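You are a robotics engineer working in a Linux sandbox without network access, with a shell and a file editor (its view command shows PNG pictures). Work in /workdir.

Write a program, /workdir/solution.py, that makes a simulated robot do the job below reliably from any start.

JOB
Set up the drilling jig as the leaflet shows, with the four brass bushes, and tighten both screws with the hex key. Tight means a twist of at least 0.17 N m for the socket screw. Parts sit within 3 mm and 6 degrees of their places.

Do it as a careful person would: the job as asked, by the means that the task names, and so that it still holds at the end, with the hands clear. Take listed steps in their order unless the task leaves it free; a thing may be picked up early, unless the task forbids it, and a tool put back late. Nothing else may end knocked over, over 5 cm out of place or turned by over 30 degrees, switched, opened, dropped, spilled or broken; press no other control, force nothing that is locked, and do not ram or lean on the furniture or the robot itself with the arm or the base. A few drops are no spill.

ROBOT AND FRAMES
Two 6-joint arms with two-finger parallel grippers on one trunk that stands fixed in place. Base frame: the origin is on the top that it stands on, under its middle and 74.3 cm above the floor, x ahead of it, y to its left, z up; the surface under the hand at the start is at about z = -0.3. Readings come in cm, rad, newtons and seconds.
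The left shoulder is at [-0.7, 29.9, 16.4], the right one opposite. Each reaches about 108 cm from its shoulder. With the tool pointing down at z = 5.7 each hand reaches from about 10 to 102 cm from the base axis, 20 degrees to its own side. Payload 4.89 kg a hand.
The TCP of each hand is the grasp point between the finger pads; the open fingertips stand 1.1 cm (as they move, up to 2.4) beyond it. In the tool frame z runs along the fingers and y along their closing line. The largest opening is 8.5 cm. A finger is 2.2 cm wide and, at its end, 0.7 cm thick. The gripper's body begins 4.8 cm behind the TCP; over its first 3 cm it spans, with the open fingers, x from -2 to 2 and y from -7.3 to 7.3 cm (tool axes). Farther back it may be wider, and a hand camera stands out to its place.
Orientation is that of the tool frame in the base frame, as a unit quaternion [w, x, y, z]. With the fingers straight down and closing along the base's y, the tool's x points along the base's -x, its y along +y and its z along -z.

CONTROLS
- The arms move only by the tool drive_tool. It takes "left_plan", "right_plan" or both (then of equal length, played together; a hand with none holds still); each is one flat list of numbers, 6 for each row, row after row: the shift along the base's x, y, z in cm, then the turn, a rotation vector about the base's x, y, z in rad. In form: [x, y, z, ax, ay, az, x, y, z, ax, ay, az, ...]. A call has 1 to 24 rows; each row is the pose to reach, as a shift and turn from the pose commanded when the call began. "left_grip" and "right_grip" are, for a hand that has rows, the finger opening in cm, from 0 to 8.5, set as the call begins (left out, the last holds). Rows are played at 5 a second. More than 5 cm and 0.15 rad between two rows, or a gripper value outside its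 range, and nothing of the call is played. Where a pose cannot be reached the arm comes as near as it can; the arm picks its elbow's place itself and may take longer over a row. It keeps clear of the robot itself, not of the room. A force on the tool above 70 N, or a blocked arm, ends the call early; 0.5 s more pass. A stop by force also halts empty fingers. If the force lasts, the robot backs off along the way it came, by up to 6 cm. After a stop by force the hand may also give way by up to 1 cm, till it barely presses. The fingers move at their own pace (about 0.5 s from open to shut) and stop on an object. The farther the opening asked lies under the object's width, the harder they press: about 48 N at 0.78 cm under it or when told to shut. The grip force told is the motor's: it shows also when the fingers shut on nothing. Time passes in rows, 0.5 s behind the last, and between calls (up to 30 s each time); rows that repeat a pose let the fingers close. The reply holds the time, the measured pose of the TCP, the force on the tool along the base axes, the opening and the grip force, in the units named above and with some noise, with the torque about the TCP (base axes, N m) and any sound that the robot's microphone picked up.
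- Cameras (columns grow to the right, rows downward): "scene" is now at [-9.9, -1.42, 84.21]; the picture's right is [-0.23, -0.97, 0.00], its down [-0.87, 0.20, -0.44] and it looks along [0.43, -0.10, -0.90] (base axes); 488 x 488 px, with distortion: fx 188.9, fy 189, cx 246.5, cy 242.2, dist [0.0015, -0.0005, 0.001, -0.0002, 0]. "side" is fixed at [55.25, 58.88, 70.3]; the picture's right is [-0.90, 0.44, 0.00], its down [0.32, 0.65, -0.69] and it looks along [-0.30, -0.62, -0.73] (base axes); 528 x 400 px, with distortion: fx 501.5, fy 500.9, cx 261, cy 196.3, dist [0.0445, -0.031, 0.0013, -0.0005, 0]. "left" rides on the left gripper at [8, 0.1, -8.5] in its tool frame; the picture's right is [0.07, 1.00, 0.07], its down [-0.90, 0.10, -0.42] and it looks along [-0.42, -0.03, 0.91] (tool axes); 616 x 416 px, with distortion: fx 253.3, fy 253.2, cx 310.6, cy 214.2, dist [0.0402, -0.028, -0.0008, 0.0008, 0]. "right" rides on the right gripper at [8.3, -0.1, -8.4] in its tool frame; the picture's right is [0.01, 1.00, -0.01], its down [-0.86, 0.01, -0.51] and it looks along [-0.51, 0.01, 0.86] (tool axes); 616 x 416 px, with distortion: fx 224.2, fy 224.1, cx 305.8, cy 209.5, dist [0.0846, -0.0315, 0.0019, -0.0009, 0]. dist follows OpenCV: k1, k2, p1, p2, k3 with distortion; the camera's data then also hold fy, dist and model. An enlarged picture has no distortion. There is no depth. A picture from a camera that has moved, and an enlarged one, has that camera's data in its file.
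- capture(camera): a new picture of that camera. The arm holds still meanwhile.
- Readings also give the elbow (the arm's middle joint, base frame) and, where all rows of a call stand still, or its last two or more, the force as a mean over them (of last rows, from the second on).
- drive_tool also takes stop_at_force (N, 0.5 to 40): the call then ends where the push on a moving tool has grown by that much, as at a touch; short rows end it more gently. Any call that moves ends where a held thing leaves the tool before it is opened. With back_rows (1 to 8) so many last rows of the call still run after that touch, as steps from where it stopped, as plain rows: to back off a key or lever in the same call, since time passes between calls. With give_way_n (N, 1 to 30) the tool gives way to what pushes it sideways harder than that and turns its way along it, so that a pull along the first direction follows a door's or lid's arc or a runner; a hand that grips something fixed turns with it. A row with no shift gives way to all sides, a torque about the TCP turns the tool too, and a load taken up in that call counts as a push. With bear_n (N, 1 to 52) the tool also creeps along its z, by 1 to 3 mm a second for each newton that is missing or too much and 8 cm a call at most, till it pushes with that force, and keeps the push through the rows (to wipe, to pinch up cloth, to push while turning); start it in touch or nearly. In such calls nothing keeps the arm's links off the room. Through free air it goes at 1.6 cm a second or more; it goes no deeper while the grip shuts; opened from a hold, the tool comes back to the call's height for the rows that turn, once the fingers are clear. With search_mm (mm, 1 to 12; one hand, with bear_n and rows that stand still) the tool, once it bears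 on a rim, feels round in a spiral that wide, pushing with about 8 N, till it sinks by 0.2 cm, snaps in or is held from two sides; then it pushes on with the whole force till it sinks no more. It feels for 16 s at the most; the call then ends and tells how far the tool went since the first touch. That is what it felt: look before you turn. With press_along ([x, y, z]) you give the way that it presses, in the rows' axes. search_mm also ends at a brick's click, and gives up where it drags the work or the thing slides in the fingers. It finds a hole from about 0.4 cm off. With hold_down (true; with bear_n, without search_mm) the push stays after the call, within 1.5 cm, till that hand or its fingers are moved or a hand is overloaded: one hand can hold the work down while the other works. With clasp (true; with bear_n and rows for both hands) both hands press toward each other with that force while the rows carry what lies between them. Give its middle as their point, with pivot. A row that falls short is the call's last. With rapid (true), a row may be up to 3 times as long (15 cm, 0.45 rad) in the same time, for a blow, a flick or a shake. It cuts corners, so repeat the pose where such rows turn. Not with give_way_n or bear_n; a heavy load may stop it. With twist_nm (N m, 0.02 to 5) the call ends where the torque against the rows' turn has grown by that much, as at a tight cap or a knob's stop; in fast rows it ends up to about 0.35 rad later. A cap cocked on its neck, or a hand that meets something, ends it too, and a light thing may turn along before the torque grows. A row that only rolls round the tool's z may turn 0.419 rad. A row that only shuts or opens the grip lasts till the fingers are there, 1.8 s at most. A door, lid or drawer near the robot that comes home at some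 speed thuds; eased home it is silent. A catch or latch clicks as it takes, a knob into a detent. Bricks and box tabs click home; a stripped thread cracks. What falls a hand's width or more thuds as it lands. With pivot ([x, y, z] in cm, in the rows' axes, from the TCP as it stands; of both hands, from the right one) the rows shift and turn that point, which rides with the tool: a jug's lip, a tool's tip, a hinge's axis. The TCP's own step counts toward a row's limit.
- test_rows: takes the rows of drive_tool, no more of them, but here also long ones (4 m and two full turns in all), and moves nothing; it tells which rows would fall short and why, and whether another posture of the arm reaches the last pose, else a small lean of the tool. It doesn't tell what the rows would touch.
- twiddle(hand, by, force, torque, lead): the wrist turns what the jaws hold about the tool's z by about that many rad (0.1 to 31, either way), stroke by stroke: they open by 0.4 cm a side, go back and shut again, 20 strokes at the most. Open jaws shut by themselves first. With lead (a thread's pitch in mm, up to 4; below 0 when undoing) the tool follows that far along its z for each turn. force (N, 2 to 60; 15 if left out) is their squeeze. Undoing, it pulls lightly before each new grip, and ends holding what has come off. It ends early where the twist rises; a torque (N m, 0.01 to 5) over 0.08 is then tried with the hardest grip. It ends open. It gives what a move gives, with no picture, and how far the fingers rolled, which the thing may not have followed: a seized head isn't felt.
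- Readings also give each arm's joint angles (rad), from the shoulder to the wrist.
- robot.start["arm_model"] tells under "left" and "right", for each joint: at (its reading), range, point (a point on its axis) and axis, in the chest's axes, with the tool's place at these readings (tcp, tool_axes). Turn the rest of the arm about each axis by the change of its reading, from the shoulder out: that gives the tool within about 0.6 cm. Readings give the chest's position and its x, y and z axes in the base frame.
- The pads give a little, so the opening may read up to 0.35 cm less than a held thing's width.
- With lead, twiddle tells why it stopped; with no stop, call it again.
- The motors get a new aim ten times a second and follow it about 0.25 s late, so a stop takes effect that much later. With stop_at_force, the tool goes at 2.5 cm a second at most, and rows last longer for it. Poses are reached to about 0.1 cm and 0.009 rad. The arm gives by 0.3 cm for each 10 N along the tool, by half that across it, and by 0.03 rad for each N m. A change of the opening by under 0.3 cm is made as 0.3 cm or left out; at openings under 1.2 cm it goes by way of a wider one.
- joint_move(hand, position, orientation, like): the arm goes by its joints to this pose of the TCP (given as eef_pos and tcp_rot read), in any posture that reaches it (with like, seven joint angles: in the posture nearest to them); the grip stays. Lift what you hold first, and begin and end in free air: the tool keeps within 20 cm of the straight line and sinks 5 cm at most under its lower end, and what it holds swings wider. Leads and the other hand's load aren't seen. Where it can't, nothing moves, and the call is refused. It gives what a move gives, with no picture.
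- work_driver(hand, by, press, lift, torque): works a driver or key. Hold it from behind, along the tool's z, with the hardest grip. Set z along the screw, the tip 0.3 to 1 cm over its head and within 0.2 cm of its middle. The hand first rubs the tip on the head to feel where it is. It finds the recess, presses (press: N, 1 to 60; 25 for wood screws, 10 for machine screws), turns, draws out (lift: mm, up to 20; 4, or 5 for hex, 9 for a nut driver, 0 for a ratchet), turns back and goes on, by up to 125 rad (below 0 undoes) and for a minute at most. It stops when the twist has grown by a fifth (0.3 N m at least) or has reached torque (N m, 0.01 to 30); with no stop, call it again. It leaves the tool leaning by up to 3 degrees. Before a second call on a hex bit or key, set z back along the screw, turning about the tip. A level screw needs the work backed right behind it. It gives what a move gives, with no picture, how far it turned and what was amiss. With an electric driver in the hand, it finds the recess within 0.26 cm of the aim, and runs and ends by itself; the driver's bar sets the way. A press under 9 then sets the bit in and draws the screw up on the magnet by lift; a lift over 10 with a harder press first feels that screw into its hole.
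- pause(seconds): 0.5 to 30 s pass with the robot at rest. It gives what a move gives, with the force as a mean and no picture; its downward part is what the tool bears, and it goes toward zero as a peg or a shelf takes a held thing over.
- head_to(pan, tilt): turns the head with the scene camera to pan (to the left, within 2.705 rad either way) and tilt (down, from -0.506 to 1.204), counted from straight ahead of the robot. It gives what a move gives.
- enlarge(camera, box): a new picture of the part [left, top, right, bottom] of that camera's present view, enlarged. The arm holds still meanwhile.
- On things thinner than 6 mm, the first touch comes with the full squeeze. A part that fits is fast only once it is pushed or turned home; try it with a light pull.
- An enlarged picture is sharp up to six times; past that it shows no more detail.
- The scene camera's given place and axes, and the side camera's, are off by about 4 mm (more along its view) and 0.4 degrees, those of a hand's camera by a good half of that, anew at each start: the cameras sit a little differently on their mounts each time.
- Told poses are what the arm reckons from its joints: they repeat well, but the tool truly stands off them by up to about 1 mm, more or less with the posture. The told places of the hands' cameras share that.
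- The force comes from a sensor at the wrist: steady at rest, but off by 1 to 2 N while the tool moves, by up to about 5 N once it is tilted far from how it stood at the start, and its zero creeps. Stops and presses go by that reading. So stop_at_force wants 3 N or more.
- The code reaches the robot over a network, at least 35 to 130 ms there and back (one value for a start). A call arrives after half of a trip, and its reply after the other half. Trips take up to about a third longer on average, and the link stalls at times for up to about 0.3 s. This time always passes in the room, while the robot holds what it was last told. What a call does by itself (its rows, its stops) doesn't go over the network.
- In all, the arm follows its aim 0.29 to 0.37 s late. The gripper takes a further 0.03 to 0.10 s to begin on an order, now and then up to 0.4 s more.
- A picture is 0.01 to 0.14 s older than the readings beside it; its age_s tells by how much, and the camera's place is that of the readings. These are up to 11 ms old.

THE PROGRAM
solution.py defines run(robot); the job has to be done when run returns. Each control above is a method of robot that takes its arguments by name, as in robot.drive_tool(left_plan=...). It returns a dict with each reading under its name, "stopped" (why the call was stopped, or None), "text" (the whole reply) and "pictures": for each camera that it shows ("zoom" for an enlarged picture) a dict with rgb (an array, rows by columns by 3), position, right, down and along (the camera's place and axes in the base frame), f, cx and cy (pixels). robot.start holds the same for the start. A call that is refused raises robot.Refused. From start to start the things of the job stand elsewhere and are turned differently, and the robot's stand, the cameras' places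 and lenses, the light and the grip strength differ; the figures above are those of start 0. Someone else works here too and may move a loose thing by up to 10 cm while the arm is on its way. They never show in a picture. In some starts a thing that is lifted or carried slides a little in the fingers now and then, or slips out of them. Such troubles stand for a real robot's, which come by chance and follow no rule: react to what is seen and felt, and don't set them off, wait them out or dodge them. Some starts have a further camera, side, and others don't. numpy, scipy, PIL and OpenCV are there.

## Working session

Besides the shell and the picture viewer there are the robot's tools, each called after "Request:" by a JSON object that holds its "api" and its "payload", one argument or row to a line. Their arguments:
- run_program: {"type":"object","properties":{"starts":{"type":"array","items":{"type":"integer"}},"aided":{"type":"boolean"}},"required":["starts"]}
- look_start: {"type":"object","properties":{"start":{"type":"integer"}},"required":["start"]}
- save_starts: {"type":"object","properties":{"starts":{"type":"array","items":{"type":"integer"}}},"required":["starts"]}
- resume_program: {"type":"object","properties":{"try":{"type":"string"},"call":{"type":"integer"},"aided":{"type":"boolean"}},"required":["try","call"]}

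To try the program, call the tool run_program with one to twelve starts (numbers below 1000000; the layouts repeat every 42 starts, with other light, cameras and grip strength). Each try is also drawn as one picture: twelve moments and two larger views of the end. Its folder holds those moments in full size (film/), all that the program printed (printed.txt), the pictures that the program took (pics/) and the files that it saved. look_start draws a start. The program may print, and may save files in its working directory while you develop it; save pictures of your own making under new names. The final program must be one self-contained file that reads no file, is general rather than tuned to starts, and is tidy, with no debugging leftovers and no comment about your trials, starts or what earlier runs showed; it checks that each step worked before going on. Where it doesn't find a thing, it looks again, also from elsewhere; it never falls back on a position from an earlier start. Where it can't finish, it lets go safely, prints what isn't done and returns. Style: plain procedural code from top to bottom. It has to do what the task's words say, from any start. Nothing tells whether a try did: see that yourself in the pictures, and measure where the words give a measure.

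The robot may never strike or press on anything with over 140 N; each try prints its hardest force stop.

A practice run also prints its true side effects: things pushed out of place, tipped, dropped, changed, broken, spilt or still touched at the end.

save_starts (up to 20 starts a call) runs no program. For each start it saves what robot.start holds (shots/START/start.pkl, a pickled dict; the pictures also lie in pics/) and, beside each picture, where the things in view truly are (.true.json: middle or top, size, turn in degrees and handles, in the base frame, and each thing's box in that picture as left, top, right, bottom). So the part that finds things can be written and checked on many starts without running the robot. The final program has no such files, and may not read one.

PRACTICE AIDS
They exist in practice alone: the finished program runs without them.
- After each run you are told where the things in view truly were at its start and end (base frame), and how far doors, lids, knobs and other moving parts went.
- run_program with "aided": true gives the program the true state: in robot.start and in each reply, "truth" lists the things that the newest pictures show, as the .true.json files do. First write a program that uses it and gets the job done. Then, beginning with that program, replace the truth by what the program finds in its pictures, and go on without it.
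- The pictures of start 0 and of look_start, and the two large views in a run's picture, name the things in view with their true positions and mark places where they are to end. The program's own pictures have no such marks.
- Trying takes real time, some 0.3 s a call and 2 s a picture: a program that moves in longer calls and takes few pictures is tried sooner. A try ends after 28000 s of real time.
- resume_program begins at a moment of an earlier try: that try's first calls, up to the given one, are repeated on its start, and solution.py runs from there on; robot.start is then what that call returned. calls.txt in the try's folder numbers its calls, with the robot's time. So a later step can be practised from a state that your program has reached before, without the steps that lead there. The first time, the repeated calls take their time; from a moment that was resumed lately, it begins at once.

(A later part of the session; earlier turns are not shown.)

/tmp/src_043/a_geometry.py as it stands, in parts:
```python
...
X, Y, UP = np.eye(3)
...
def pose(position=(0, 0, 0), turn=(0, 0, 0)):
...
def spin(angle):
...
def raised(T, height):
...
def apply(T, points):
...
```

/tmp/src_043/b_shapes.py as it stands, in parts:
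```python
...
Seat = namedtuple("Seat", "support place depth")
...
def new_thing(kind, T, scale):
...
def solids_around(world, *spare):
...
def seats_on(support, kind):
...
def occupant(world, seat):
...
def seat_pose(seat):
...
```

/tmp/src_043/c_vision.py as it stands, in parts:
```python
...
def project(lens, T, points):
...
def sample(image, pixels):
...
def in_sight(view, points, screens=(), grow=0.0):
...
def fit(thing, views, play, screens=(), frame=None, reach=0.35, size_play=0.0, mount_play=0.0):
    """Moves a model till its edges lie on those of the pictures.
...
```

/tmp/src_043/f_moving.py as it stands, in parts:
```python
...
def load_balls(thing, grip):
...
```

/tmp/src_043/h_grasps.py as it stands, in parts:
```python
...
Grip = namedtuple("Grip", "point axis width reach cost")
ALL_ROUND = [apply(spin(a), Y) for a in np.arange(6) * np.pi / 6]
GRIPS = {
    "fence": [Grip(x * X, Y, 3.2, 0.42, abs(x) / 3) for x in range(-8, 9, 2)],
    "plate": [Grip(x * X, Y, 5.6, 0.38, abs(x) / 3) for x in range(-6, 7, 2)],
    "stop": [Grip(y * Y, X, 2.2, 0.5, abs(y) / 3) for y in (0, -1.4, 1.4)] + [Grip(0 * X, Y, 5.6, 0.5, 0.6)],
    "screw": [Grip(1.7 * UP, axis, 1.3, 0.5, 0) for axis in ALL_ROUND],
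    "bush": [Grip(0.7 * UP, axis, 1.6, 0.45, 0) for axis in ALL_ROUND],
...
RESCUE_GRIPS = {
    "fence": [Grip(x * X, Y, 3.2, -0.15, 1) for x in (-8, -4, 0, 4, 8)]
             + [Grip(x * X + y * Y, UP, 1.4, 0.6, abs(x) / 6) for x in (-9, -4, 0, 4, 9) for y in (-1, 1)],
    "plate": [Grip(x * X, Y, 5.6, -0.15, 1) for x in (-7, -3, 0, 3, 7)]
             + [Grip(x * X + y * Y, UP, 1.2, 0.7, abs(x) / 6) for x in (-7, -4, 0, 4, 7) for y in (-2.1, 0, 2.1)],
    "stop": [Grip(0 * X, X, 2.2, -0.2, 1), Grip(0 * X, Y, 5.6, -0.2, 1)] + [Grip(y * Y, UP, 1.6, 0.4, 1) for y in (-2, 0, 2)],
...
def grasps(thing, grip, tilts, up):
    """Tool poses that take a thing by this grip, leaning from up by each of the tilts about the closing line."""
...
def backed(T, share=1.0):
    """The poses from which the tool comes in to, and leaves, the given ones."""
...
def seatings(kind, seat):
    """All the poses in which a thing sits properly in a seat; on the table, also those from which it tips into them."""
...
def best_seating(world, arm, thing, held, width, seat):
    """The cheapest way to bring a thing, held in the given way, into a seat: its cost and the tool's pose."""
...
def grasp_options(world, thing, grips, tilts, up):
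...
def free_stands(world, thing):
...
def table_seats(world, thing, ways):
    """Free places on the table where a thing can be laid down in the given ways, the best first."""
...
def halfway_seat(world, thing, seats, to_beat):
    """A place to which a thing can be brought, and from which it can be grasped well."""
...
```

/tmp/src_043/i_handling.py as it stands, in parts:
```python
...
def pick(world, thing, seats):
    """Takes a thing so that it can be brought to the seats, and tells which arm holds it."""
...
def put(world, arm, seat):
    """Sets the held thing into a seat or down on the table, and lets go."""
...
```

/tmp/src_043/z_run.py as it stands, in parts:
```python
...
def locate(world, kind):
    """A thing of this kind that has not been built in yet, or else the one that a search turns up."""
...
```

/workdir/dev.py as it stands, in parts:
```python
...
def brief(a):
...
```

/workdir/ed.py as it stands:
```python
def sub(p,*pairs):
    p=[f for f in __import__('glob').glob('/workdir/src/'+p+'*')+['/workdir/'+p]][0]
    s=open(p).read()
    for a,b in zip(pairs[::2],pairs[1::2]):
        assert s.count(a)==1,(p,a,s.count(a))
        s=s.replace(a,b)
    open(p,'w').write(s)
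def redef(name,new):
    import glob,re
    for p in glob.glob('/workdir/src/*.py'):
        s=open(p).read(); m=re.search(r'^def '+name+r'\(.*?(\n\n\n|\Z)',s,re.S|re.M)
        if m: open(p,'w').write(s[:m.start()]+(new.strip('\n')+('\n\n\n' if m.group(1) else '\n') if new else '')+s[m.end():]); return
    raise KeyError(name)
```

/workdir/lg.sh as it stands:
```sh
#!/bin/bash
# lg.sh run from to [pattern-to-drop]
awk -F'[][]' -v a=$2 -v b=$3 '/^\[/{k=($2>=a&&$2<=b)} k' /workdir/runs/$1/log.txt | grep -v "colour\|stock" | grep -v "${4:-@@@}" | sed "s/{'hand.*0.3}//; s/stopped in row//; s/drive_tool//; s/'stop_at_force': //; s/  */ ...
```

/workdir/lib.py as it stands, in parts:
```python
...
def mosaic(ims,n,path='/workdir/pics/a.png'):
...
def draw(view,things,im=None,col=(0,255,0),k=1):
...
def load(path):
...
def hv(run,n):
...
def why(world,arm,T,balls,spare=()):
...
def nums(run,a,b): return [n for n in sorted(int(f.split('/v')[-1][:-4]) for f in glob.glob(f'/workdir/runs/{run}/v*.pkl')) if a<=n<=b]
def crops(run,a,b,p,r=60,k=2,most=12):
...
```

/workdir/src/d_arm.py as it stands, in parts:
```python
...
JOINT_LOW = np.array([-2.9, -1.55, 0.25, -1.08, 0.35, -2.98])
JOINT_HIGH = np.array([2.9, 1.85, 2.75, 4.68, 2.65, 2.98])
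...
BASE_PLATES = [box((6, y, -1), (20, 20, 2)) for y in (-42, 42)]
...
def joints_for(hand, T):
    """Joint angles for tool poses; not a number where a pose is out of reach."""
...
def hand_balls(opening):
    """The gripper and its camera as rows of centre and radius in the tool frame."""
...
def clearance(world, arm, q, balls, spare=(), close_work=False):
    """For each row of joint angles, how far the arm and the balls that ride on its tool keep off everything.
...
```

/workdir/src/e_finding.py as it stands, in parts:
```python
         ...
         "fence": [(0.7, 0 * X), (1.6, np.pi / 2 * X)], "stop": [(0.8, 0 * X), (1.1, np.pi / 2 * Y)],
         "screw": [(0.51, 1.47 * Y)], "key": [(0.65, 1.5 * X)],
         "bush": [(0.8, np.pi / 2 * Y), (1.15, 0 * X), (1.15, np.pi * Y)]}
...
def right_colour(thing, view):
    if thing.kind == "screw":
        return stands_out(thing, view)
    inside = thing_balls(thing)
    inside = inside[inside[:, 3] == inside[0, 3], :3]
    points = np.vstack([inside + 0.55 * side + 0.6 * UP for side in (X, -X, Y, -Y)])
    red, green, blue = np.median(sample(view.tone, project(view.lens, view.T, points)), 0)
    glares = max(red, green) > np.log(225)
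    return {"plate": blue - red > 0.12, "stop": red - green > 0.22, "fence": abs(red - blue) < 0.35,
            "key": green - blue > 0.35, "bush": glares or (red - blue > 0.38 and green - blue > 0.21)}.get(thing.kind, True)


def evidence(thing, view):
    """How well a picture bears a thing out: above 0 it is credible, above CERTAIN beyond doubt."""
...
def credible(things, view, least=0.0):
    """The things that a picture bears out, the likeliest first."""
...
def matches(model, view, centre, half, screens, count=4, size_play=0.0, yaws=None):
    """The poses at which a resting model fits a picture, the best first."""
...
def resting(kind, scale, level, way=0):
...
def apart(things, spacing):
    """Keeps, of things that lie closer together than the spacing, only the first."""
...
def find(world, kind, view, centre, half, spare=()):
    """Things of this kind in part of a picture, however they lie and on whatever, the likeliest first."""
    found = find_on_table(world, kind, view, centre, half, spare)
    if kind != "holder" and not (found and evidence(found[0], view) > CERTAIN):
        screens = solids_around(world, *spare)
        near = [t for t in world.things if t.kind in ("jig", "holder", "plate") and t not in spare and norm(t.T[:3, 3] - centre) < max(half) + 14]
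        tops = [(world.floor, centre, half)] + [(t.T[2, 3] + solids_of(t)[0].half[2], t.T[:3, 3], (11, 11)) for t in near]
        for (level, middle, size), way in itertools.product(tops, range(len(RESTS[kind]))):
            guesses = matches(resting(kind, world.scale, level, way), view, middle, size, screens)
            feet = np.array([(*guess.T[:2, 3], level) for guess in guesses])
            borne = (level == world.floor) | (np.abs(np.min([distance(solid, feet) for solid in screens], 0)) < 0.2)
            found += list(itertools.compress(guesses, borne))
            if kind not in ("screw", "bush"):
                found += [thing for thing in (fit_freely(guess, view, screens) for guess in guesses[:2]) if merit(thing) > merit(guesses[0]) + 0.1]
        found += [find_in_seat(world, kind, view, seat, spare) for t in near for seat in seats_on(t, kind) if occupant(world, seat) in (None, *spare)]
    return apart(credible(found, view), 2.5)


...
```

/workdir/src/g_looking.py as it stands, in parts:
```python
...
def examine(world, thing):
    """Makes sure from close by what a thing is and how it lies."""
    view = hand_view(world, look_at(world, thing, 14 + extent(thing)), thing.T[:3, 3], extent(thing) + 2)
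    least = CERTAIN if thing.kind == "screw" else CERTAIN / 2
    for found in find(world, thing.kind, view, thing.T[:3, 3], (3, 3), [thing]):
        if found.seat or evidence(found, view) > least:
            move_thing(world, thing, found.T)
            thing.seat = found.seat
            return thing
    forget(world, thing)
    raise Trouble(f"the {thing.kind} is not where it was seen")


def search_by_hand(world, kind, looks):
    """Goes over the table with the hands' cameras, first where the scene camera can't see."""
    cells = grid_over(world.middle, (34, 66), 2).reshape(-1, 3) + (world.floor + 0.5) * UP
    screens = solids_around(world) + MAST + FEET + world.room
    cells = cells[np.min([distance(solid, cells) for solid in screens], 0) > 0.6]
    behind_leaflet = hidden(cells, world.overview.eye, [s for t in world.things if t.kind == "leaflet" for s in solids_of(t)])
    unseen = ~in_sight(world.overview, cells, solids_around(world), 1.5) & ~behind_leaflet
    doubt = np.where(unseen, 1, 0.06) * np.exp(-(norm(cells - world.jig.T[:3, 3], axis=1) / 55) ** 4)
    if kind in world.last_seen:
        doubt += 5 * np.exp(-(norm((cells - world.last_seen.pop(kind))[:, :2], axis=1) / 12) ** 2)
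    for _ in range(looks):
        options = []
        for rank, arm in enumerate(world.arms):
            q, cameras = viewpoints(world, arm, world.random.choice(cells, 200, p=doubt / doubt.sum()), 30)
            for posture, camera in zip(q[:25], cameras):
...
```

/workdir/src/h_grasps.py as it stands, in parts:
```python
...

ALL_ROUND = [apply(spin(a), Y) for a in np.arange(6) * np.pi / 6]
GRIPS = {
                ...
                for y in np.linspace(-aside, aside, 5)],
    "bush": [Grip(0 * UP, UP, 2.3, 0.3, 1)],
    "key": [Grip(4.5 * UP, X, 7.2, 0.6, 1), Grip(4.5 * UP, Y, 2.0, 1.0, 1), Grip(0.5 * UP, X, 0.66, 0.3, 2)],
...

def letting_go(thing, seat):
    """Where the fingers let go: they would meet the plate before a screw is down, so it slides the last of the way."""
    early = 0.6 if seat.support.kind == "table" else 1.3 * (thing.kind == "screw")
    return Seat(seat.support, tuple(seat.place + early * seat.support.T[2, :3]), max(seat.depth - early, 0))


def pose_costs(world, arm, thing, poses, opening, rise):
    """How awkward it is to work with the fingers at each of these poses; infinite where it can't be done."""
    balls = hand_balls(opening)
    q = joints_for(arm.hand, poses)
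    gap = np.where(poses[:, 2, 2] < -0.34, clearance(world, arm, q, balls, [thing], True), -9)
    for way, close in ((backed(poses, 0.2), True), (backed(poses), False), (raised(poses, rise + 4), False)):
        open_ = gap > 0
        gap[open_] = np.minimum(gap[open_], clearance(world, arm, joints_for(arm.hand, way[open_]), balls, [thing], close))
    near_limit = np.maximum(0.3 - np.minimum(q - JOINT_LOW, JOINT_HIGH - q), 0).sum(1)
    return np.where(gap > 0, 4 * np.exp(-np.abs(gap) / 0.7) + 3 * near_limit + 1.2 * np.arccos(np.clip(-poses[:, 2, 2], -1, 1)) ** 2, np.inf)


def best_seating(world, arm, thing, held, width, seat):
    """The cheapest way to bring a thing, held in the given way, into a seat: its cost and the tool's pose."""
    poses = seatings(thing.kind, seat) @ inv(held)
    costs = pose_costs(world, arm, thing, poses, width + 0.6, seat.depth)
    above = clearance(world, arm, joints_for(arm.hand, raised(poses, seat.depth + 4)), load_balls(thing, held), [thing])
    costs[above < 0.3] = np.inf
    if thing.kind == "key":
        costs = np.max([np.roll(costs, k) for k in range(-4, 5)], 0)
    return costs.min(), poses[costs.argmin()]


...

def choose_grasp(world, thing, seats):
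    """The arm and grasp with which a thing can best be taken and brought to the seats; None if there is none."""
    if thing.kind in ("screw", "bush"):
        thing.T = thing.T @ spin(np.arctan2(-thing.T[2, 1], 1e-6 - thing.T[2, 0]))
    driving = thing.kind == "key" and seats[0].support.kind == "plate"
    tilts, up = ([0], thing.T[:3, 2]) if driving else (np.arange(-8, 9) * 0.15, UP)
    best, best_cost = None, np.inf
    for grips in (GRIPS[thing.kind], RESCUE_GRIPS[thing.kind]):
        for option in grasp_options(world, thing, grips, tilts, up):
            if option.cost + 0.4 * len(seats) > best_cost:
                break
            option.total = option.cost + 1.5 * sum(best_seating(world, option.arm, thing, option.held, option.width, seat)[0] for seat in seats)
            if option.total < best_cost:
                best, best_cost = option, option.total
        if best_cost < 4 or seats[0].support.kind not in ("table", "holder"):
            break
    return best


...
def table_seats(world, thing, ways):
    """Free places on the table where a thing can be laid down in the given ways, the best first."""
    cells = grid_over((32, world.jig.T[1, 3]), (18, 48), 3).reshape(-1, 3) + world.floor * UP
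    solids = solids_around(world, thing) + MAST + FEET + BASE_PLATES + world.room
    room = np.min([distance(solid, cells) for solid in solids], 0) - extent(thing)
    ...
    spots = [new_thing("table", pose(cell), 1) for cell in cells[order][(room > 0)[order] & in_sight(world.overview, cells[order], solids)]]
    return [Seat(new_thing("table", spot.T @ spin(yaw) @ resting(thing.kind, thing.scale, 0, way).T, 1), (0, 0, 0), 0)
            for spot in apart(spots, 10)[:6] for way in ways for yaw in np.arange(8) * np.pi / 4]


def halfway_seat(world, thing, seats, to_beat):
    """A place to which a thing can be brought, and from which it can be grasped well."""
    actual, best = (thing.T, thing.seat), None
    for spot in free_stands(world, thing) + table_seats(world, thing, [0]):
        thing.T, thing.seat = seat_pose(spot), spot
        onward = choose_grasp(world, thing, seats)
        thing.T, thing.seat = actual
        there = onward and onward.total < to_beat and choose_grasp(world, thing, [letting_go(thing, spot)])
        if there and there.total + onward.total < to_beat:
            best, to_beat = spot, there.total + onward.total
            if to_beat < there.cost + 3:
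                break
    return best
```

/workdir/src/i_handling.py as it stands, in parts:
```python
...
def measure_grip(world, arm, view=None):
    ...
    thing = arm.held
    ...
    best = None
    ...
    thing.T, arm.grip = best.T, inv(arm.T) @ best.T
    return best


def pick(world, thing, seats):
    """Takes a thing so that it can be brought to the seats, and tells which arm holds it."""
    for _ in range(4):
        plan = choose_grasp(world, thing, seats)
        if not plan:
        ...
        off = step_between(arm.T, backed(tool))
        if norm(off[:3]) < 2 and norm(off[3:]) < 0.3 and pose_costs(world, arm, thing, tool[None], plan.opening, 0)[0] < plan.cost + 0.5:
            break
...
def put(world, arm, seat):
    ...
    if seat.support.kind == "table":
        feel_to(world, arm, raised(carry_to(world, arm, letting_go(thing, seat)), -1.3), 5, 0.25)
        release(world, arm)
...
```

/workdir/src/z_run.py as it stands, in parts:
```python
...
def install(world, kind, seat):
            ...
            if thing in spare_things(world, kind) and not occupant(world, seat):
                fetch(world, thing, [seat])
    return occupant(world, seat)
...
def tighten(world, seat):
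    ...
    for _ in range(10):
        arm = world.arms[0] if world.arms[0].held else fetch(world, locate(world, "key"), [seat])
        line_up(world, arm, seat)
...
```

View /workdir/pics/a.png

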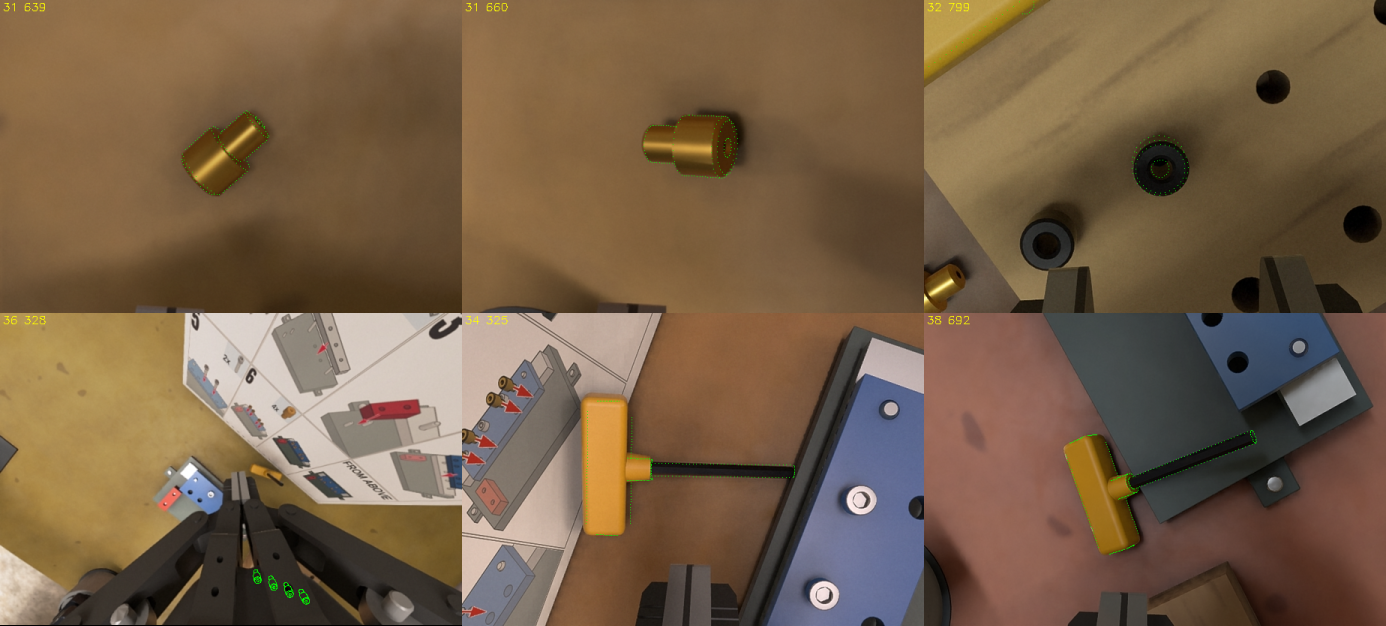

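```bash
cd /workdir && cat >> lib.py <<'E'
def world_at(run,n):
    ws=sorted(glob.glob(f'/workdir/runs/{run}/w*.pkl'),key=lambda p:int(p.split('/w')[-1][:-4]))
    w=load([p for p in ws if int(p.split('/w')[-1][:-4])<=n][-1]); return w
E
cat > t.py <<'E'
from lib import *
run='043_start31'
for n in (639,660):
    v=hv(run,n); w=world_at(run,n); w.things=v.things; b=v.things[-1]
    f=fit(b,[v],[.3,.3,.03,0,0,.05],solids_around(w,b),reach=.25); print(brief(f),evidence(f,v),right_colour(f,v))
    print([brief(x) for x in matches(resting('bush',w.scale,w.floor),v,b.T[:3,3],(3,3),solids_around(w,b))])
run='043_start36'; v=hv(run,328); k=[t for t in v.truth if 'key' in t['name']][0]; print(k,[brief(t) for t in v.things if t.kind=='leaflet'])
c=np.array(k['centre']); mosaic(crops(run,325,1000,c,r=130,k=1,most=10),5)
E
python3 t.py; W=200 ./lg.sh 043_start36 325 1000 "touch\|free_hand\|-> \[\]" | head -20
```

```text
<bush [13.93 -1.39  0.72] yaw -64.9 tilt 90.0 m0.81 s1.00> 0.25921052631578945 True
['<bush [13.79 -1.92  0.73] yaw 23.9 tilt 90.0 m0.37 s1.00>', '<bush [14.78 -1.66  0.74] yaw -162.7 tilt 90.0 m0.35 s1.00>', '<bush [13.67 -1.09  0.73] yaw -153.8 tilt 90.0 m0.25 s1.00>', '<bush [14.99 -1.7   0.73] yaw 25.4 tilt 90.0 m0.24 s1.00>']
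<bush [13.88 -1.35  0.71] yaw -65.2 tilt 90.0 m0.83 s1.00> 0.2822981366459627 True
['<bush [13.94 -1.74  0.73] yaw -48.9 tilt 90.0 m0.26 s1.00>', '<bush [13.94 -1.58  0.73] yaw 13.1 tilt 90.0 m0.24 s1.00>', '<bush [14.19 -1.67  0.73] yaw 147.5 tilt 90.0 m0.20 s1.00>', '<bush [14.37 -1.41  0.73] yaw -166.8 tilt 90.0 m0.19 s1.00>']
{'name': 'hex key', 'centre': [48.0, -8.7, 5.2], 'size': [7.0, 1.9, 10.9], 'yaw': -66.0, 'tilt': 180, 'foot_top_z': [-0.2, 10.6]} ['<leaflet [59.1  -3.32 -0.4 ] yaw -87.8 tilt 0.0>', '<leaflet [61.71 63.43 -0.4 ] yaw -90.2 tilt 0.0>']
[325] forget <key [37. -2.37 14.12] yaw -112.5 tilt 0.3> -> None
[334] find key [ 46.19 -28.39 0.28] [26 26] -> [<key [47.59 -3.91 0.41] yaw 7.0 tilt 85.9 m0.59 s0.90> <key [ 47.88 -10.01 0.41] yaw 21.9 tilt 85.9 m0.52 s0.83>]
[342] search_by_hand key 5 TROUBLE no key is to be seen
[353] find key [35.93 -0.06 0.28] [26 26] -> [<key [ 47.6 -11.34 0.41] yaw 170.9 tilt 85.9 m0.57 s0.76>]
[354] find key [ 47.6 -11.34 0.41] [3 3] -> [<key [ 47.38 -14.22 0.41] yaw -6.5 tilt 85.9 m0.56 s0.39>]
[389] search_by_hand key 14 TROUBLE no clear way for the arm
[389] tighten seat(plate,[37.07 -2.41 10.09]) TROUBLE no clear way for the arm
[389] TROUBLE no clear way for the arm
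[401] find key [ 46.24 -27.91 0.28] [26 26] -> [<key [46.61 -4.7 0.41] yaw 18.6 tilt 85.9 m0.69 s0.90>]
[419] search_by_hand key 14 TROUBLE no clear way for the arm
[419] tighten seat(plate,[37.07 -2.41 10.09]) TROUBLE no clear way for the arm
[419] TROUBLE no clear way for the arm
[437] find key [ 45.1 -27.11 0.28] [26 26] -> [<key [46.85 -4.83 0.41] yaw 19.4 tilt 85.9 m0.62 s0.88> <key [45.79 -2.03 0.41] yaw 17.2 tilt 85.9 m0.55 s0.91>]
[438] find key [46.85 -4.83 0.41] [3 3] -> [<key [46.65 -4.59 0.41] yaw 19.0 tilt 85.9 m0.47 s0.86>]
[439] find key [45.79 -2.03 0.41] [3 3] -> [<key [46.55 -4.3 0.41] yaw 18.9 tilt 85.9 m0.49 s0.87>]
[485] find key [41.39 -0.84 0.28] [26 26] -> [<key [51.91 -6.83 0.41] yaw -65.6 tilt 85.9 m0.63 s0.54> <key [46.87 -8.07 0.41] yaw -157.5 tilt 85.9 m0.50 s1.00> <key [ 47.94 -10.63 0.41] yaw -154.3 ti
[486] find key [51.91 -6.83 0.41] [3 3] -> [<key [51.87 -6.73 0.42] yaw -66.1 tilt 85.9 m0.63 s0.62>]
[488] forget <key [51.87 -6.73 0.42] yaw -66.1 tilt 85.9 m0.63 s0.62> -> None
[488] examine <key [51.87 -6.73 0.42] yaw -66.1 tilt 85.9 m0.63 s0.62> TROUBLE no hand can look at the key
[491] find key [ 8.01 30.63 0.28] [26 26] -> [<key [-1.04 32.39 0.41] yaw -88.9 tilt 85.9 m0.48 s1.00>]
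```

View /workdir/pics/a.png

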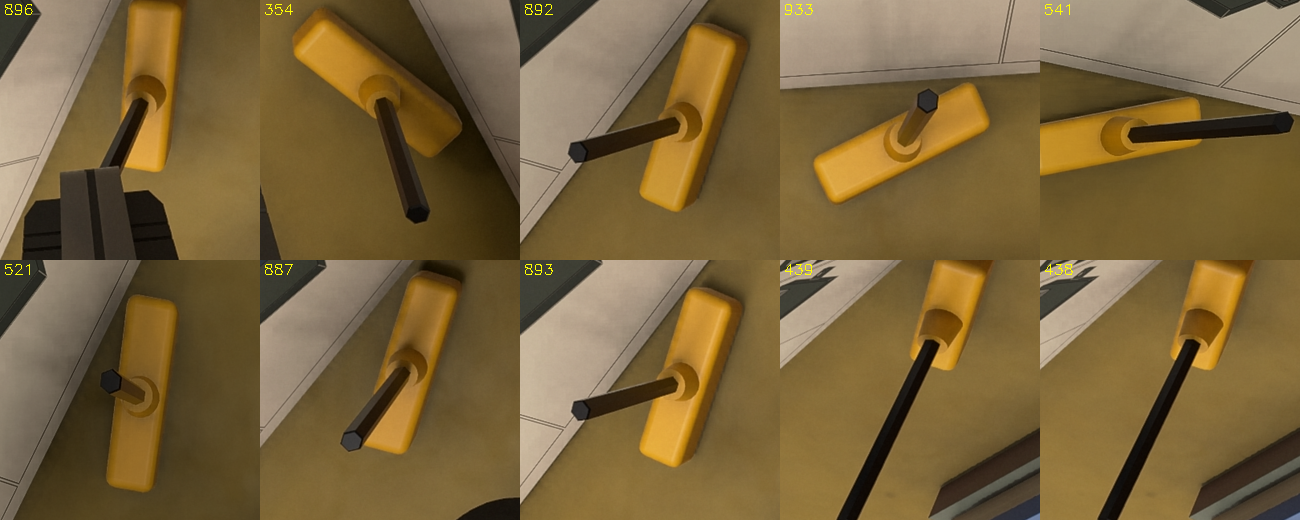

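```bash
cd /workdir && W=200 ./lg.sh 043_start33 300 326 "touch\|free_hand" | cut -c1-190 | head -14; cat > t.py <<'E'
from lib import *
run='043_start33'; ims=[]
for n in (310,325,340):
    v=hv(run,n); w=world_at(run,n); w.things=v.things; b=[t for t in v.things if t.kind=='key'][0]
    f=fit(b,[v],[.3,.3,.03,0,0,.05],solids_around(w,b),reach=.25); print(brief(f),evidence(f,v),right_colour(f,v)); ims.append(draw(v,[f]))
mosaic(ims[:2],2)
E
python3 t.py
```

```text
[300] find key [18.69 5.23 0.44] [3 3] -> [<key [18.54 5.09 0.16] yaw 51.2 tilt 91.6 m0.77 s1.00> <key [25.59 0.06 0.62] yaw -128.6 tilt 81.3 m0.62 s0.72> <key [26.63 0.56 4.19] yaw -131.0 t
[303] find key [18.54 5.09 0.16] [3 3] [<key [18.54 5.09 0.16] yaw 51.2 tilt 91.6 m0.77 s1.00>] -> [<key [18.66 5.09 0.45] yaw 52.4 tilt 85.9 m0.74 s1.00>]
[303] examine <key [18.66 5.09 0.45] yaw 52.4 tilt 85.9 m0.77 s1.00> -> <key [18.66 5.09 0.45] yaw 52.4 tilt 85.9 m0.77 s1.00>
[303] search_by_hand key 5 -> <key [18.66 5.09 0.45] yaw 52.4 tilt 85.9 m0.77 s1.00>
[306] find key [18.66 5.09 0.45] [3 3] [<key [18.66 5.09 0.45] yaw 52.4 tilt 85.9 m0.77 s1.00>] -> [<key [18.63 5.07 0.44] yaw 52.5 tilt 85.9 m0.74 s1.00>]
[306] examine <key [18.63 5.07 0.44] yaw 52.5 tilt 85.9 m0.77 s1.00> -> <key [18.63 5.07 0.44] yaw 52.5 tilt 85.9 m0.77 s1.00>
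[306] halfway_seat <key [18.63 5.07 0.44] yaw 52.5 tilt 85.9 m0.77 s1.00> [seat(plate,[34.72 13.65 9.94])] inf -> seat(holder,[ 30.8 -15.08 5.51])
[306] grasp <key [18.63 5.07 0.44] yaw 52.5 tilt 85.9 m0.77 s1.00> plan(left 3.43 4.47 zin[ 0. -0.68 -0.73])
[310] find key [18.63 5.07 0.44] [12 12] [<key [18.63 5.07 0.44] yaw 52.5 tilt 85.9 m0.77 s1.00>] -> []
[310] forget <key [18.63 5.07 0.44] yaw 52.5 tilt 85.9 m0.77 s1.00> -> None
[310] pick <key [18.63 5.07 0.44] yaw 52.5 tilt 85.9 m0.77 s1.00> [seat(holder,[ 30.8 -15.08 5.51])] TROUBLE the key is not where it was seen
[310] tighten seat(plate,[34.72 13.65 9.94]) TROUBLE the key is not where it was seen
[310] TROUBLE the key is not where it was seen
[314] find key [12.95 3.55 0.33] [26 26] -> [<key [18.8 5.5 0.44] yaw 49.1 tilt 85.9 m0.90 s1.00>]
<key [18.67  5.29  0.44] yaw 51.3 tilt 85.9 m0.88 s0.76> -0.569047619047619 False
<key [18.66  5.3   0.46] yaw 51.1 tilt 85.9 m0.88 s0.76> -0.569047619047619 False
<key [18.64  5.29  0.54] yaw 51.0 tilt 90.5 m0.90 s0.76> -0.5463855421686747 False
```

View /workdir/pics/a.png

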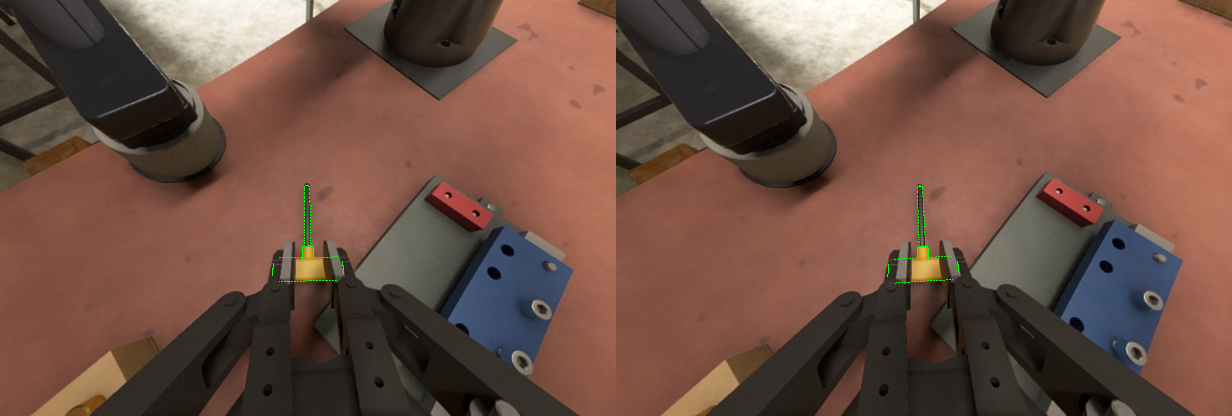

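```bash
cd /workdir && cat > t2.py <<'E'
from ed import *
sub('e_','''    red, green, blue = np.median(sample(view.tone, project(view.lens, view.T, points)), 0)
''','''    shown = in_sight(view, points, grow=0.5)
    red, green, blue = np.median(sample(view.tone, project(view.lens, view.T, points[shown | ~shown.any()])), 0)
''','''"screw": [(0.51, 1.47 * Y)], "key": [(0.65, 1.5 * X)],''','''"screw": [(0.51, 1.47 * Y)], "key": [(0.65, 1.5 * X), (5.6, np.pi * X), (2.15, 1.24 * Y)],''',
'''view, middle, size, screens)
            feet''','''view, middle, size, screens, 10 if kind == "bush" else 4)
            feet''')
sub('g_','''    for found in find(world, thing.kind, view, thing.T[:3, 3], (3, 3), [thing]):
''','''    unmoved = fit(thing, [view], [0.3, 0.3, 0.03, 0, 0, 0.05], solids_around(world, thing), reach=0.25)
    for found in credible([unmoved] + find(world, thing.kind, view, thing.T[:3, 3], (3, 3), [thing]), view):
''','''solids_around(world), 1.5) & ~behind_leaflet''','''solids_around(world) + BASE_PLATES, 1.5) & ~behind_leaflet''')
redef('letting_go','''
def letting_go(thing, seat):
    """Where the fingers let go. If they would meet the support before the thing is down, it slides the last of the way."""
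    early = 0.6 if seat.support.kind == "table" else {("screw", "plate"): 1.3, ("bush", "holder"): 0.65}.get((thing.kind, seat.support.kind), 0)
    return Seat(seat.support, tuple(seat.place + early * seat.support.T[2, :3]), max(seat.depth - early, 0))
''')
sub('h_','''"bush": [Grip(0 * UP, UP, 2.3, 0.3, 1)],''','''"bush": [Grip(z * UP, axis, width, 0.4, 0.7) for z, width in ((0.85, 1.6), (-0.55, 1.0)) for axis in ALL_ROUND] + [Grip(0 * UP, UP, 2.3, 0.3, 1)],''',
'''def choose_grasp(world, thing, seats):
    """The arm and grasp with which a thing can best be taken and brought to the seats; None if there is none."""
''','''def choose_grasp(world, thing, seat):
    """The arm and grasp with which a thing can best be taken and brought to a seat; None if there is none."""
    seat = letting_go(thing, seat)
''','thing.kind == "key" and seats[0].support.kind','thing.kind == "key" and seat.support.kind','0.4 * len(seats)','0.4',
'1.5 * sum(best_seating(world, option.arm, thing, option.held, option.width, seat)[0] for seat in seats)','1.5 * best_seating(world, option.arm, thing, option.held, option.width, seat)[0]',
'or seats[0].support.kind not in','or seat.support.kind not in','def halfway_seat(world, thing, seats, to_beat)','def halfway_seat(world, thing, seat, to_beat)',
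'onward = choose_grasp(world, thing, seats)','onward = choose_grasp(world, thing, seat)','choose_grasp(world, thing, [letting_go(thing, spot)])','choose_grasp(world, thing, spot)',
'table_seats(world, thing, [0]):\n        thing.T','table_seats(world, thing, [1 if thing.kind == "bush" else 0]):\n        thing.T',
'''                break
    return best


# --''' if 0 else '''            if to_beat < there.cost + 3:
                break
    return best
''','''            if to_beat < there.cost + 3:
                break
    return best


def open_ground(world, thing):
    """Any free place on the table to which a thing can be brought, to lie there in the usual way."""
    spots = table_seats(world, thing, [0])
    spots = sorted(spots[:16], key=lambda _: world.random.random()) + spots[16:]
    return next((spot for spot in spots if choose_grasp(world, thing, spot)), None)
''')
sub('i_','''def pick(world, thing, seats):
    """Takes a thing so that it can be brought to the seats, and tells which arm holds it."""''','''def pick(world, thing, seat):
    """Takes a thing so that it can be brought to a seat, and tells which arm holds it."""''','''    for _ in range(4):
        plan = choose_grasp(world, thing, seats)''','''    for _ in range(4):
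        plan = choose_grasp(world, thing, seat)''')
redef('fetch','''
def fetch(world, thing, seat):
    """Picks a thing up; if it lies awkwardly, it is first put somewhere better, by stages if need be."""
    plan = choose_grasp(world, thing, seat)
    if not plan or plan.total > AWKWARD:
        examine(world, thing)
        plan = choose_grasp(world, thing, seat)
    for stage in range(4):
        if plan and (plan.total < AWKWARD or stage):
            break
        spot = halfway_seat(world, thing, seat, plan.total - 1.5 if plan else np.inf) or (not plan and open_ground(world, thing))
        if not spot:
            break
        put(world, pick(world, thing, spot), spot)
        plan = choose_grasp(world, thing, seat)
    return pick(world, thing, seat)
''')
sub('h_','ALL_ROUND = [','AWKWARD = 5\nALL_ROUND = [')
sub('z_','fetch(world, thing, [seat])','fetch(world, thing, seat)','locate(world, "key"), [seat])','locate(world, "key"), seat)')
E
python3 t2.py; cat >> lib.py <<'E'
def stages(w,thing,seat):
    for st in range(4):
        t0=time.time(); plan=choose_grasp(w,thing,seat)
        if plan and (plan.total<AWKWARD or st): print('   final',brief(plan)); return True
        spot=halfway_seat(w,thing,seat,plan.total-1.5 if plan else np.inf); how='half'
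        if not spot and not plan: spot=open_ground(w,thing); how='open'
        if not spot: print('   final' if plan else '   STUCK',brief(plan),'%.0fs'%(time.time()-t0)); return bool(plan)
        p=choose_grasp(w,thing,spot); print('  ',how,brief(spot),'zax',seat_pose(spot)[:3,2],brief(p),'w%.1f'%p.width,'%.0fs'%(time.time()-t0))
        thing.T=seat_pose(spot); thing.seat=None if spot.support.kind=='table' else spot; w.arms.sort(key=lambda a:a is not p.arm)
E
cat > t.py <<'E'
from lib import *
for run,n,kind in [('043_start31',652,'bush'),('043_start35',673,'bush'),('043_start32',902,'bush'),('043_start30',646,'bush'),('043_start34',325,'key'),('043_start38',692,'key'),('043_start36',328,'key')]:
    v=hv(run,max(nums(run,0,n))); w=world_at(run,n); th=v.things[-1]
    if '36' in run: th=resting('key',w.scale,w.floor,1); th.T=pose((48,-8.7,0),np.radians(-66)*UP)@th.T
    plate=[t for t in w.things if t.kind=='plate'][0]
    w.things=[t for t in w.things if t.kind!=kind or (kind=='bush' and min(norm(t.T[:3,3]-x.T[:3,3]) for x in v.things)<1)]+[th]
    for a in w.arms: a.held=None
    seat=[s for s in seats_on(plate,kind) if not occupant(w,s)][0]
    print(run,brief(th)); stages(w,th,seat)
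E
python3 t.py
```

```text
Still running in the background as job /tmp/bash_jobs.1000/0857f7a737b8 (pid 11973).
```

```bash
cat /tmp/bash_jobs.1000/0857f7a737b8/stdout; kill -- -$(cat /tmp/bash_jobs.1000/0857f7a737b8/pid); cd /workdir; timeout 200 python3 -u t.py
```

```text
043_start31 <bush [13.92 -1.36  0.72] yaw -64.8 tilt 90.0>
   half seat(table,[41.   26.03  1.07]) zax [0. 0. 1.] plan(left 4.25 5.17 zin[ 0.62 -0.   -0.78]) w1.6 60s
   final plan(left 0.24 0.65 zin[ 0.  0. -1.])
043_start35 <bush [ 53.76 -22.44   0.05] yaw 54.8 tilt 90.0>
   open seat(table,[ 47.   -26.03   0.05]) zax [-0. -1.  0.] plan(left 0.42 0.48 zin[ 0.99 -0.    0.15]) w1.6 112s
```

```bash
cd /workdir && cat > t2.py <<'E'
from ed import *
redef('pose_costs','''
def pose_costs(world, arm, thing, poses, opening, rise):
    """How awkward it is to work with the fingers at each of these poses; infinite where it can't be done."""
    balls = hand_balls(opening)
    gap = np.where(poses[:, 2, 2] < -0.34, 9.0, -9.0)
    for way, close in ((poses, True), (backed(poses, 0.2), True), (backed(poses), False), (raised(poses, rise + 4), False)):
        open_ = gap > 0
        if not open_.any():
            return np.full(len(poses), np.inf)
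        gap[open_] = np.minimum(gap[open_], clearance(world, arm, joints_for(arm.hand, way[open_]), balls, [thing], close))
    q = joints_for(arm.hand, poses)
    near_limit = np.maximum(0.3 - np.minimum(q - JOINT_LOW, JOINT_HIGH - q), 0).sum(1)
    return np.where(gap > 0, 4 * np.exp(-np.abs(gap) / 0.7) + 3 * near_limit + 1.2 * np.arccos(np.clip(-poses[:, 2, 2], -1, 1)) ** 2, np.inf)
''')
sub('h_','''    above = clearance(world, arm, joints_for(arm.hand, raised(poses, seat.depth + 4)), load_balls(thing, held), [thing])
    costs[above < 0.3] = np.inf
''','''    if np.isfinite(costs).any():
        above = clearance(world, arm, joints_for(arm.hand, raised(poses, seat.depth + 4)), load_balls(thing, held), [thing])
        costs[above < 0.3] = np.inf
''','''    return [Seat(new_thing("table", spot.T @ spin(yaw) @ resting(thing.kind, thing.scale, 0, way).T, 1), (0, 0, 0), 0)
            for spot in apart(spots, 10)[:6] for way in ways for yaw in np.arange(8) * np.pi / 4]
''','''    return [Seat(new_thing("table", spot.T @ spin(yaw) @ resting(thing.kind, thing.scale, 0, way).T, 1), (0, 0, 0), 0)
            for spot in apart(spots, 10)[:6] for way in ways for yaw in np.arange(1 if way and thing.kind == "bush" else 8) * np.pi / 4]
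''')
E
python3 t2.py; cat > t3.py <<'E'
from lib import *
run,n,kind='043_start35',673,'bush'
v=hv(run,max(nums(run,0,n))); w=world_at(run,n); th=v.things[-1]
w.things=[t for t in w.things if t.kind!=kind or (kind=='bush' and min(norm(t.T[:3,3]-x.T[:3,3]) for x in v.things)<1)]+[th]
for a in w.arms: a.held=None
th.T=seat_pose(table_seats(w,th,[0])[10]); print(brief(th),w.scale)
th.T = th.T @ spin(np.arctan2(-th.T[2, 1], 1e-6 - th.T[2, 0]))
a=w.arms[0]; st=letting_go(th,free_stands(w,th)[0]); tb=letting_go(th,table_seats(w,th,[1])[1])
for g in (GRIPS['bush'][0],RESCUE_GRIPS['bush'][0]):
  for T in grasps(th,g,np.arange(-8,9)*.15,UP)[:17]:
    h=inv(T)@th.T
    if h[2,2]<-.3:
        b=hand_balls(2.2); low=(apply(inv(h),b[:,:3])[:,2]-b[:,3]).min()
        print('%.2f'%h[2,2],why(w,a,T,hand_balls(3),[th]),pose_costs(w,a,th,T[None],3,0),'low %.2f'%low,[best_seating(w,a,th,h,1.6,s)[0] for s in (st,tb)])
E
timeout 300 python3 -u t3.py
```

```text
<bush [ 47.   -38.03   0.05] yaw 90.0 tilt 90.0> 0.9725063889386462
-0.43 ok 3.41 [0.27] low -5.40 [np.float64(inf), np.float64(inf)]
-0.56 ok 1.92 [0.69] low -3.29 [np.float64(inf), np.float64(inf)]
-0.68 ok 0.11 [4.11] low -1.12 [np.float64(inf), np.float64(2.50080572826503)]
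-0.78 ok -2.04 [inf] low -0.74 [np.float64(inf), np.float64(0.617258653283129)]
-0.87 ok -4.54 [inf] low -0.62 [np.float64(2.7921149858976757), np.float64(0.33857551835655786)]
-0.93 floor:-2.50(L5 r4.0) [inf] low -0.55 [np.float64(1.4875299642019728), np.float64(0.1744797910600881)]
-0.43 ok 3.44 [0.27] low -5.29 [np.float64(inf), np.float64(inf)]
-0.56 ok 1.95 [0.68] low -3.17 [np.float64(inf), np.float64(inf)]
-0.68 ok 0.14 [3.95] low -0.97 [np.float64(inf), np.float64(2.1892360765172922)]
-0.78 ok -2.00 [inf] low -0.59 [np.float64(2.3230873525789684), np.float64(0.601709132886248)]
-0.87 ok -4.50 [inf] low -0.45 [np.float64(0.8791001621397645), np.float64(0.3356875978659334)]
-0.93 floor:-2.45(L5 r4.0) [inf] low -0.35 [np.float64(0.40530103888472246), np.float64(0.1721314496846556)]
```

```bash
cd /workdir && timeout 550 python3 -u t.py
```

```text
043_start31 <bush [13.92 -1.36  0.72] yaw -64.8 tilt 90.0>
   half seat(table,[41.   26.03  1.07]) zax [0. 0. 1.] plan(left 4.24 5.17 zin[ 0.62 -0.   -0.78]) w1.6 11s
   final plan(left 0.23 0.65 zin[ 0.  0. -1.])
043_start35 <bush [ 53.76 -22.44   0.05] yaw 54.8 tilt 90.0>
   open seat(table,[ 47.   -26.03   0.05]) zax [-1.  0.  0.] plan(left 0.40 0.46 zin[ 0.99 -0.    0.15]) w1.6 12s
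   half seat(table,[ 35.   -41.03   0.39]) zax [0. 0. 1.] plan(left 1.96 5.71 zin[ 0.73  0.   -0.68]) w1.6 15s
   final plan(left 0.24 0.65 zin[ 0.  0. -1.])
043_start32 <bush [ 28.59 -75.17   0.42] yaw 89.4 tilt 90.0>
   half seat(table,[ 14.   -92.53   0.74]) zax [0. 0. 1.] plan(right 1.80 4.38 zin[ 0.9   0.   -0.43]) w1.5 18s
   final plan(right 0.48 1.04 zin[ 0.3   0.   -0.96])
043_start30 <bush [27.65 -4.29  0.21] yaw -31.0 tilt 180.0>
   STUCK None 57s
043_start34 <key [41.41  3.21  0.22] yaw 112.3 tilt 85.9>
   open seat(table,[38.   36.92  0.22]) zax [-0.71  0.71  0.07] plan(left 2.41 2.76 zin[-0.   -1.    0.08]) w0.7 0s
   open seat(table,[38.   36.92  0.22]) zax [0.   1.   0.07] plan(right 2.04 2.30 zin[ 0.   -1.   -0.07]) w7.7 1s
   open seat(table,[38.   36.92  0.22]) zax [0.   1.   0.07] plan(right 1.36 1.42 zin[-0.   -1.    0.08]) w7.7 1s
   open seat(table,[38.   36.92  0.22]) zax [ 0.71 -0.71  0.07] plan(right 1.35 1.41 zin[-0.   -1.    0.08]) w7.7 1s
043_start38 <key [21.52 -4.77  2.41] yaw -106.7 tilt 108.7>
   open seat(table,[ 47.   -30.31   0.54]) zax [-1.    0.    0.07] plan(right 2.37 2.76 zin[-0.   -0.95  0.32]) w0.6 1s
   half seat(holder,[ 18.68 -15.54   5.67]) zax [0. 0. 1.] plan(left 3.09 4.10 zin[ 0.   -0.68 -0.73]) w6.9 1s
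   final plan(left 0.25 0.25 zin[ 0.  0. -1.])
043_start36 <key [48.   -8.7   5.21] yaw -66.0 tilt 180.0>
   open seat(table,[14.   13.39  0.41]) zax [-1.    0.    0.07] plan(left 6.63 12.17 zin[ 0.   -0.78  0.62]) w7.0 1s
   half seat(holder,[ 41.25 -21.92   5.57]) zax [0. 0. 1.] plan(left 4.81 6.96 zin[ 0.   -0.68 -0.73]) w7.0 1s
   final plan(left 0.25 0.25 zin[ 0.  0. -1.])
```

```bash
cd /workdir && cat > t3.py <<'E'
from lib import *
def setup(run,n,kind):
    v=hv(run,max(nums(run,0,n))); w=world_at(run,n); th=v.things[-1]
    w.things=[t for t in w.things if t.kind!=kind or (kind=='bush' and min(norm(t.T[:3,3]-x.T[:3,3]) for x in v.things)<1)]+[th]
    for a in w.arms: a.held=None
    print([brief(t) for t in w.things if t.kind in('jig','holder','stop')],brief(th),w.floor)
    return w,th
w,th=setup('043_start30',646,'bush')
for grips in (GRIPS['bush'],RESCUE_GRIPS['bush']):
    o=grasp_options(w,th,grips,np.arange(-8,9)*.15,UP); print(len(o),sorted({(round(x.held[2,2],2),round(x.width,1),x.arm.hand) for x in o}))
sp=letting_go(th,table_seats(w,th,[0])[0])
for x in sorted(o,key=lambda x:x.held[2,2])[:3]:
    P=seatings('bush',sp)@inv(x.held); P=P[np.argsort(P[:,2,2])[:1]]
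    print(x.held[2,2],P[0,:3,2],P[0,:3,0],why(w,x.arm,P[0],hand_balls(x.width+.6),[th]))
w,th=setup('043_start34',325,'key')
st=free_stands(w,th)[0]; print(brief(st))
for s in table_seats(w,th,[0])[:48]:
    th.T=seat_pose(s); p=choose_grasp(w,th,st)
    if p: print(brief(s),th.T[:3,2],brief(p))
E
timeout 500 python3 -u t3.py
```

```text
['<jig [22.21  7.44 -0.08] yaw -88.9 tilt 0.0 m0.89 s1.00>', '<holder [ 25.04 -19.45   0.98] yaw -119.9 tilt 0.0 m0.77 s1.00>', '<stop [18.95 14.83  1.46] yaw -88.8 tilt 0.0 m1.00 s1.00>'] <bush [27.65 -4.29  0.21] yaw -31.0 tilt 180.0> -0.8556895522309185
48 [(np.float64(0.9), np.float64(1.5), 'left'), (np.float64(0.9), np.float64(1.5), 'right'), (np.float64(0.96), np.float64(1.5), 'left'), (np.float64(0.96), np.float64(1.5), 'right'), (np.float64(0.99), np.float64(1.5), 'left'), (np.float64(0.99), np.float64(1.5), 'right'), (np.float64(1.0), np.float64(1.5), 'left'), (np.float64(1.0), np.float64(1.5), 'right')]
161 [(np.float64(0.62), np.float64(0.9), 'left'), (np.float64(0.73), np.float64(0.9), 'left'), (np.float64(0.73), np.float64(0.9), 'right'), (np.float64(0.83), np.float64(0.9), 'left'), (np.float64(0.83), np.float64(0.9), 'right'), (np.float64(0.9), np.float64(0.9), 'left'), (np.float64(0.9), np.float64(0.9), 'right'), (np.float64(0.96), np.float64(0.9), 'left'), (np.float64(0.96), np.float64(0.9), 'right'), (np.float64(0.99), np.float64(0.9), 'left'), (np.float64(0.99), np.float64(0.9), 'right'), (np.float64(1.0), np.float64(0.9), 'left'), (np.float64(1.0), np.float64(0.9), 'right')]
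0.6216099682706644 [ 0.62 -0.   -0.78] [-0.78 -0.   -0.62] holder:-1.98(L8 r2.8) key:-1.44(L8 r2.0) floor:-0.08(L8 r0.1)
0.6216099682706644 [ 0.62 -0.   -0.78] [-0.78 -0.   -0.62] holder:-1.98(L8 r2.8) key:-1.44(L8 r2.0) floor:-0.08(L8 r0.1)
0.7316888688738208 [ 0.73 -0.   -0.68] [-0.68 -0.   -0.73] holder:-4.16(L8 r2.8) key:-3.10(L7 r4.0) floor:-0.45(L8 r2.8)
['<jig [28.66  3.92  0.53] yaw -87.7 tilt 0.0 m0.90 s1.00>', '<holder [ 30.35 -22.61   1.63] yaw -101.7 tilt 0.0 m0.77 s1.00>', '<stop [24.92 12.26  2.19] yaw -88.3 tilt 0.0 m0.94 s1.00>'] <key [41.41  3.21  0.22] yaw 112.3 tilt 85.9> -0.47575496894313496
seat(holder,[ 37.24 -20.77   5.88])
seat(table,[38.   36.92  0.22]) [ 0.   -1.    0.07] plan(left 4.49 6.03 zin[ 0.   -0.68 -0.73])
seat(table,[38.   36.92  0.22]) [-0.71 -0.71  0.07] plan(right 5.30 7.34 zin[-0.   -0.68 -0.73])
seat(table,[29.   30.92  0.22]) [ 0.71 -0.71  0.07] plan(left 4.81 6.36 zin[ 0.   -0.68 -0.73])
seat(table,[29.   30.92  0.22]) [ 1.   -0.    0.07] plan(left 3.49 5.23 zin[ 0.   -0.43 -0.9 ])
seat(table,[29.   30.92  0.22]) [0.71 0.71 0.07] plan(left 5.15 6.70 zin[ 0.   -0.68 -0.73])
seat(table,[29.   30.92  0.22]) [-0.71 -0.71  0.07] plan(right 5.29 7.34 zin[-0.   -0.68 -0.73])
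seat(table,[32.   45.92  0.22]) [ 0.   -1.    0.07] plan(left 5.20 6.75 zin[ 0.   -0.68 -0.73])
seat(table,[32.   45.92  0.22]) [ 0.71 -0.71  0.07] plan(left 4.51 6.06 zin[ 0.   -0.68 -0.73])
seat(table,[32.   45.92  0.22]) [ 1.   -0.    0.07] plan(left 5.08 6.62 zin[ 0.   -0.68 -0.73])
seat(table,[ 14.   -14.08   0.22]) [0.   1.   0.07] plan(right 8.35 11.17 zin[ 0.   -0.3  -0.96])
seat(table,[ 14.   -14.08   0.22]) [-1.    0.    0.07] plan(right 6.04 8.09 zin[ 0.   -0.68 -0.73])
seat(table,[ 47.   -41.08   0.22]) [-1.    0.    0.07] plan(left 4.49 6.04 zin[ 0.   -0.68 -0.73])
seat(table,[47.   30.92  0.22]) [-1.    0.    0.07] plan(right 5.29 7.34 zin[ 0.   -0.68 -0.73])
```

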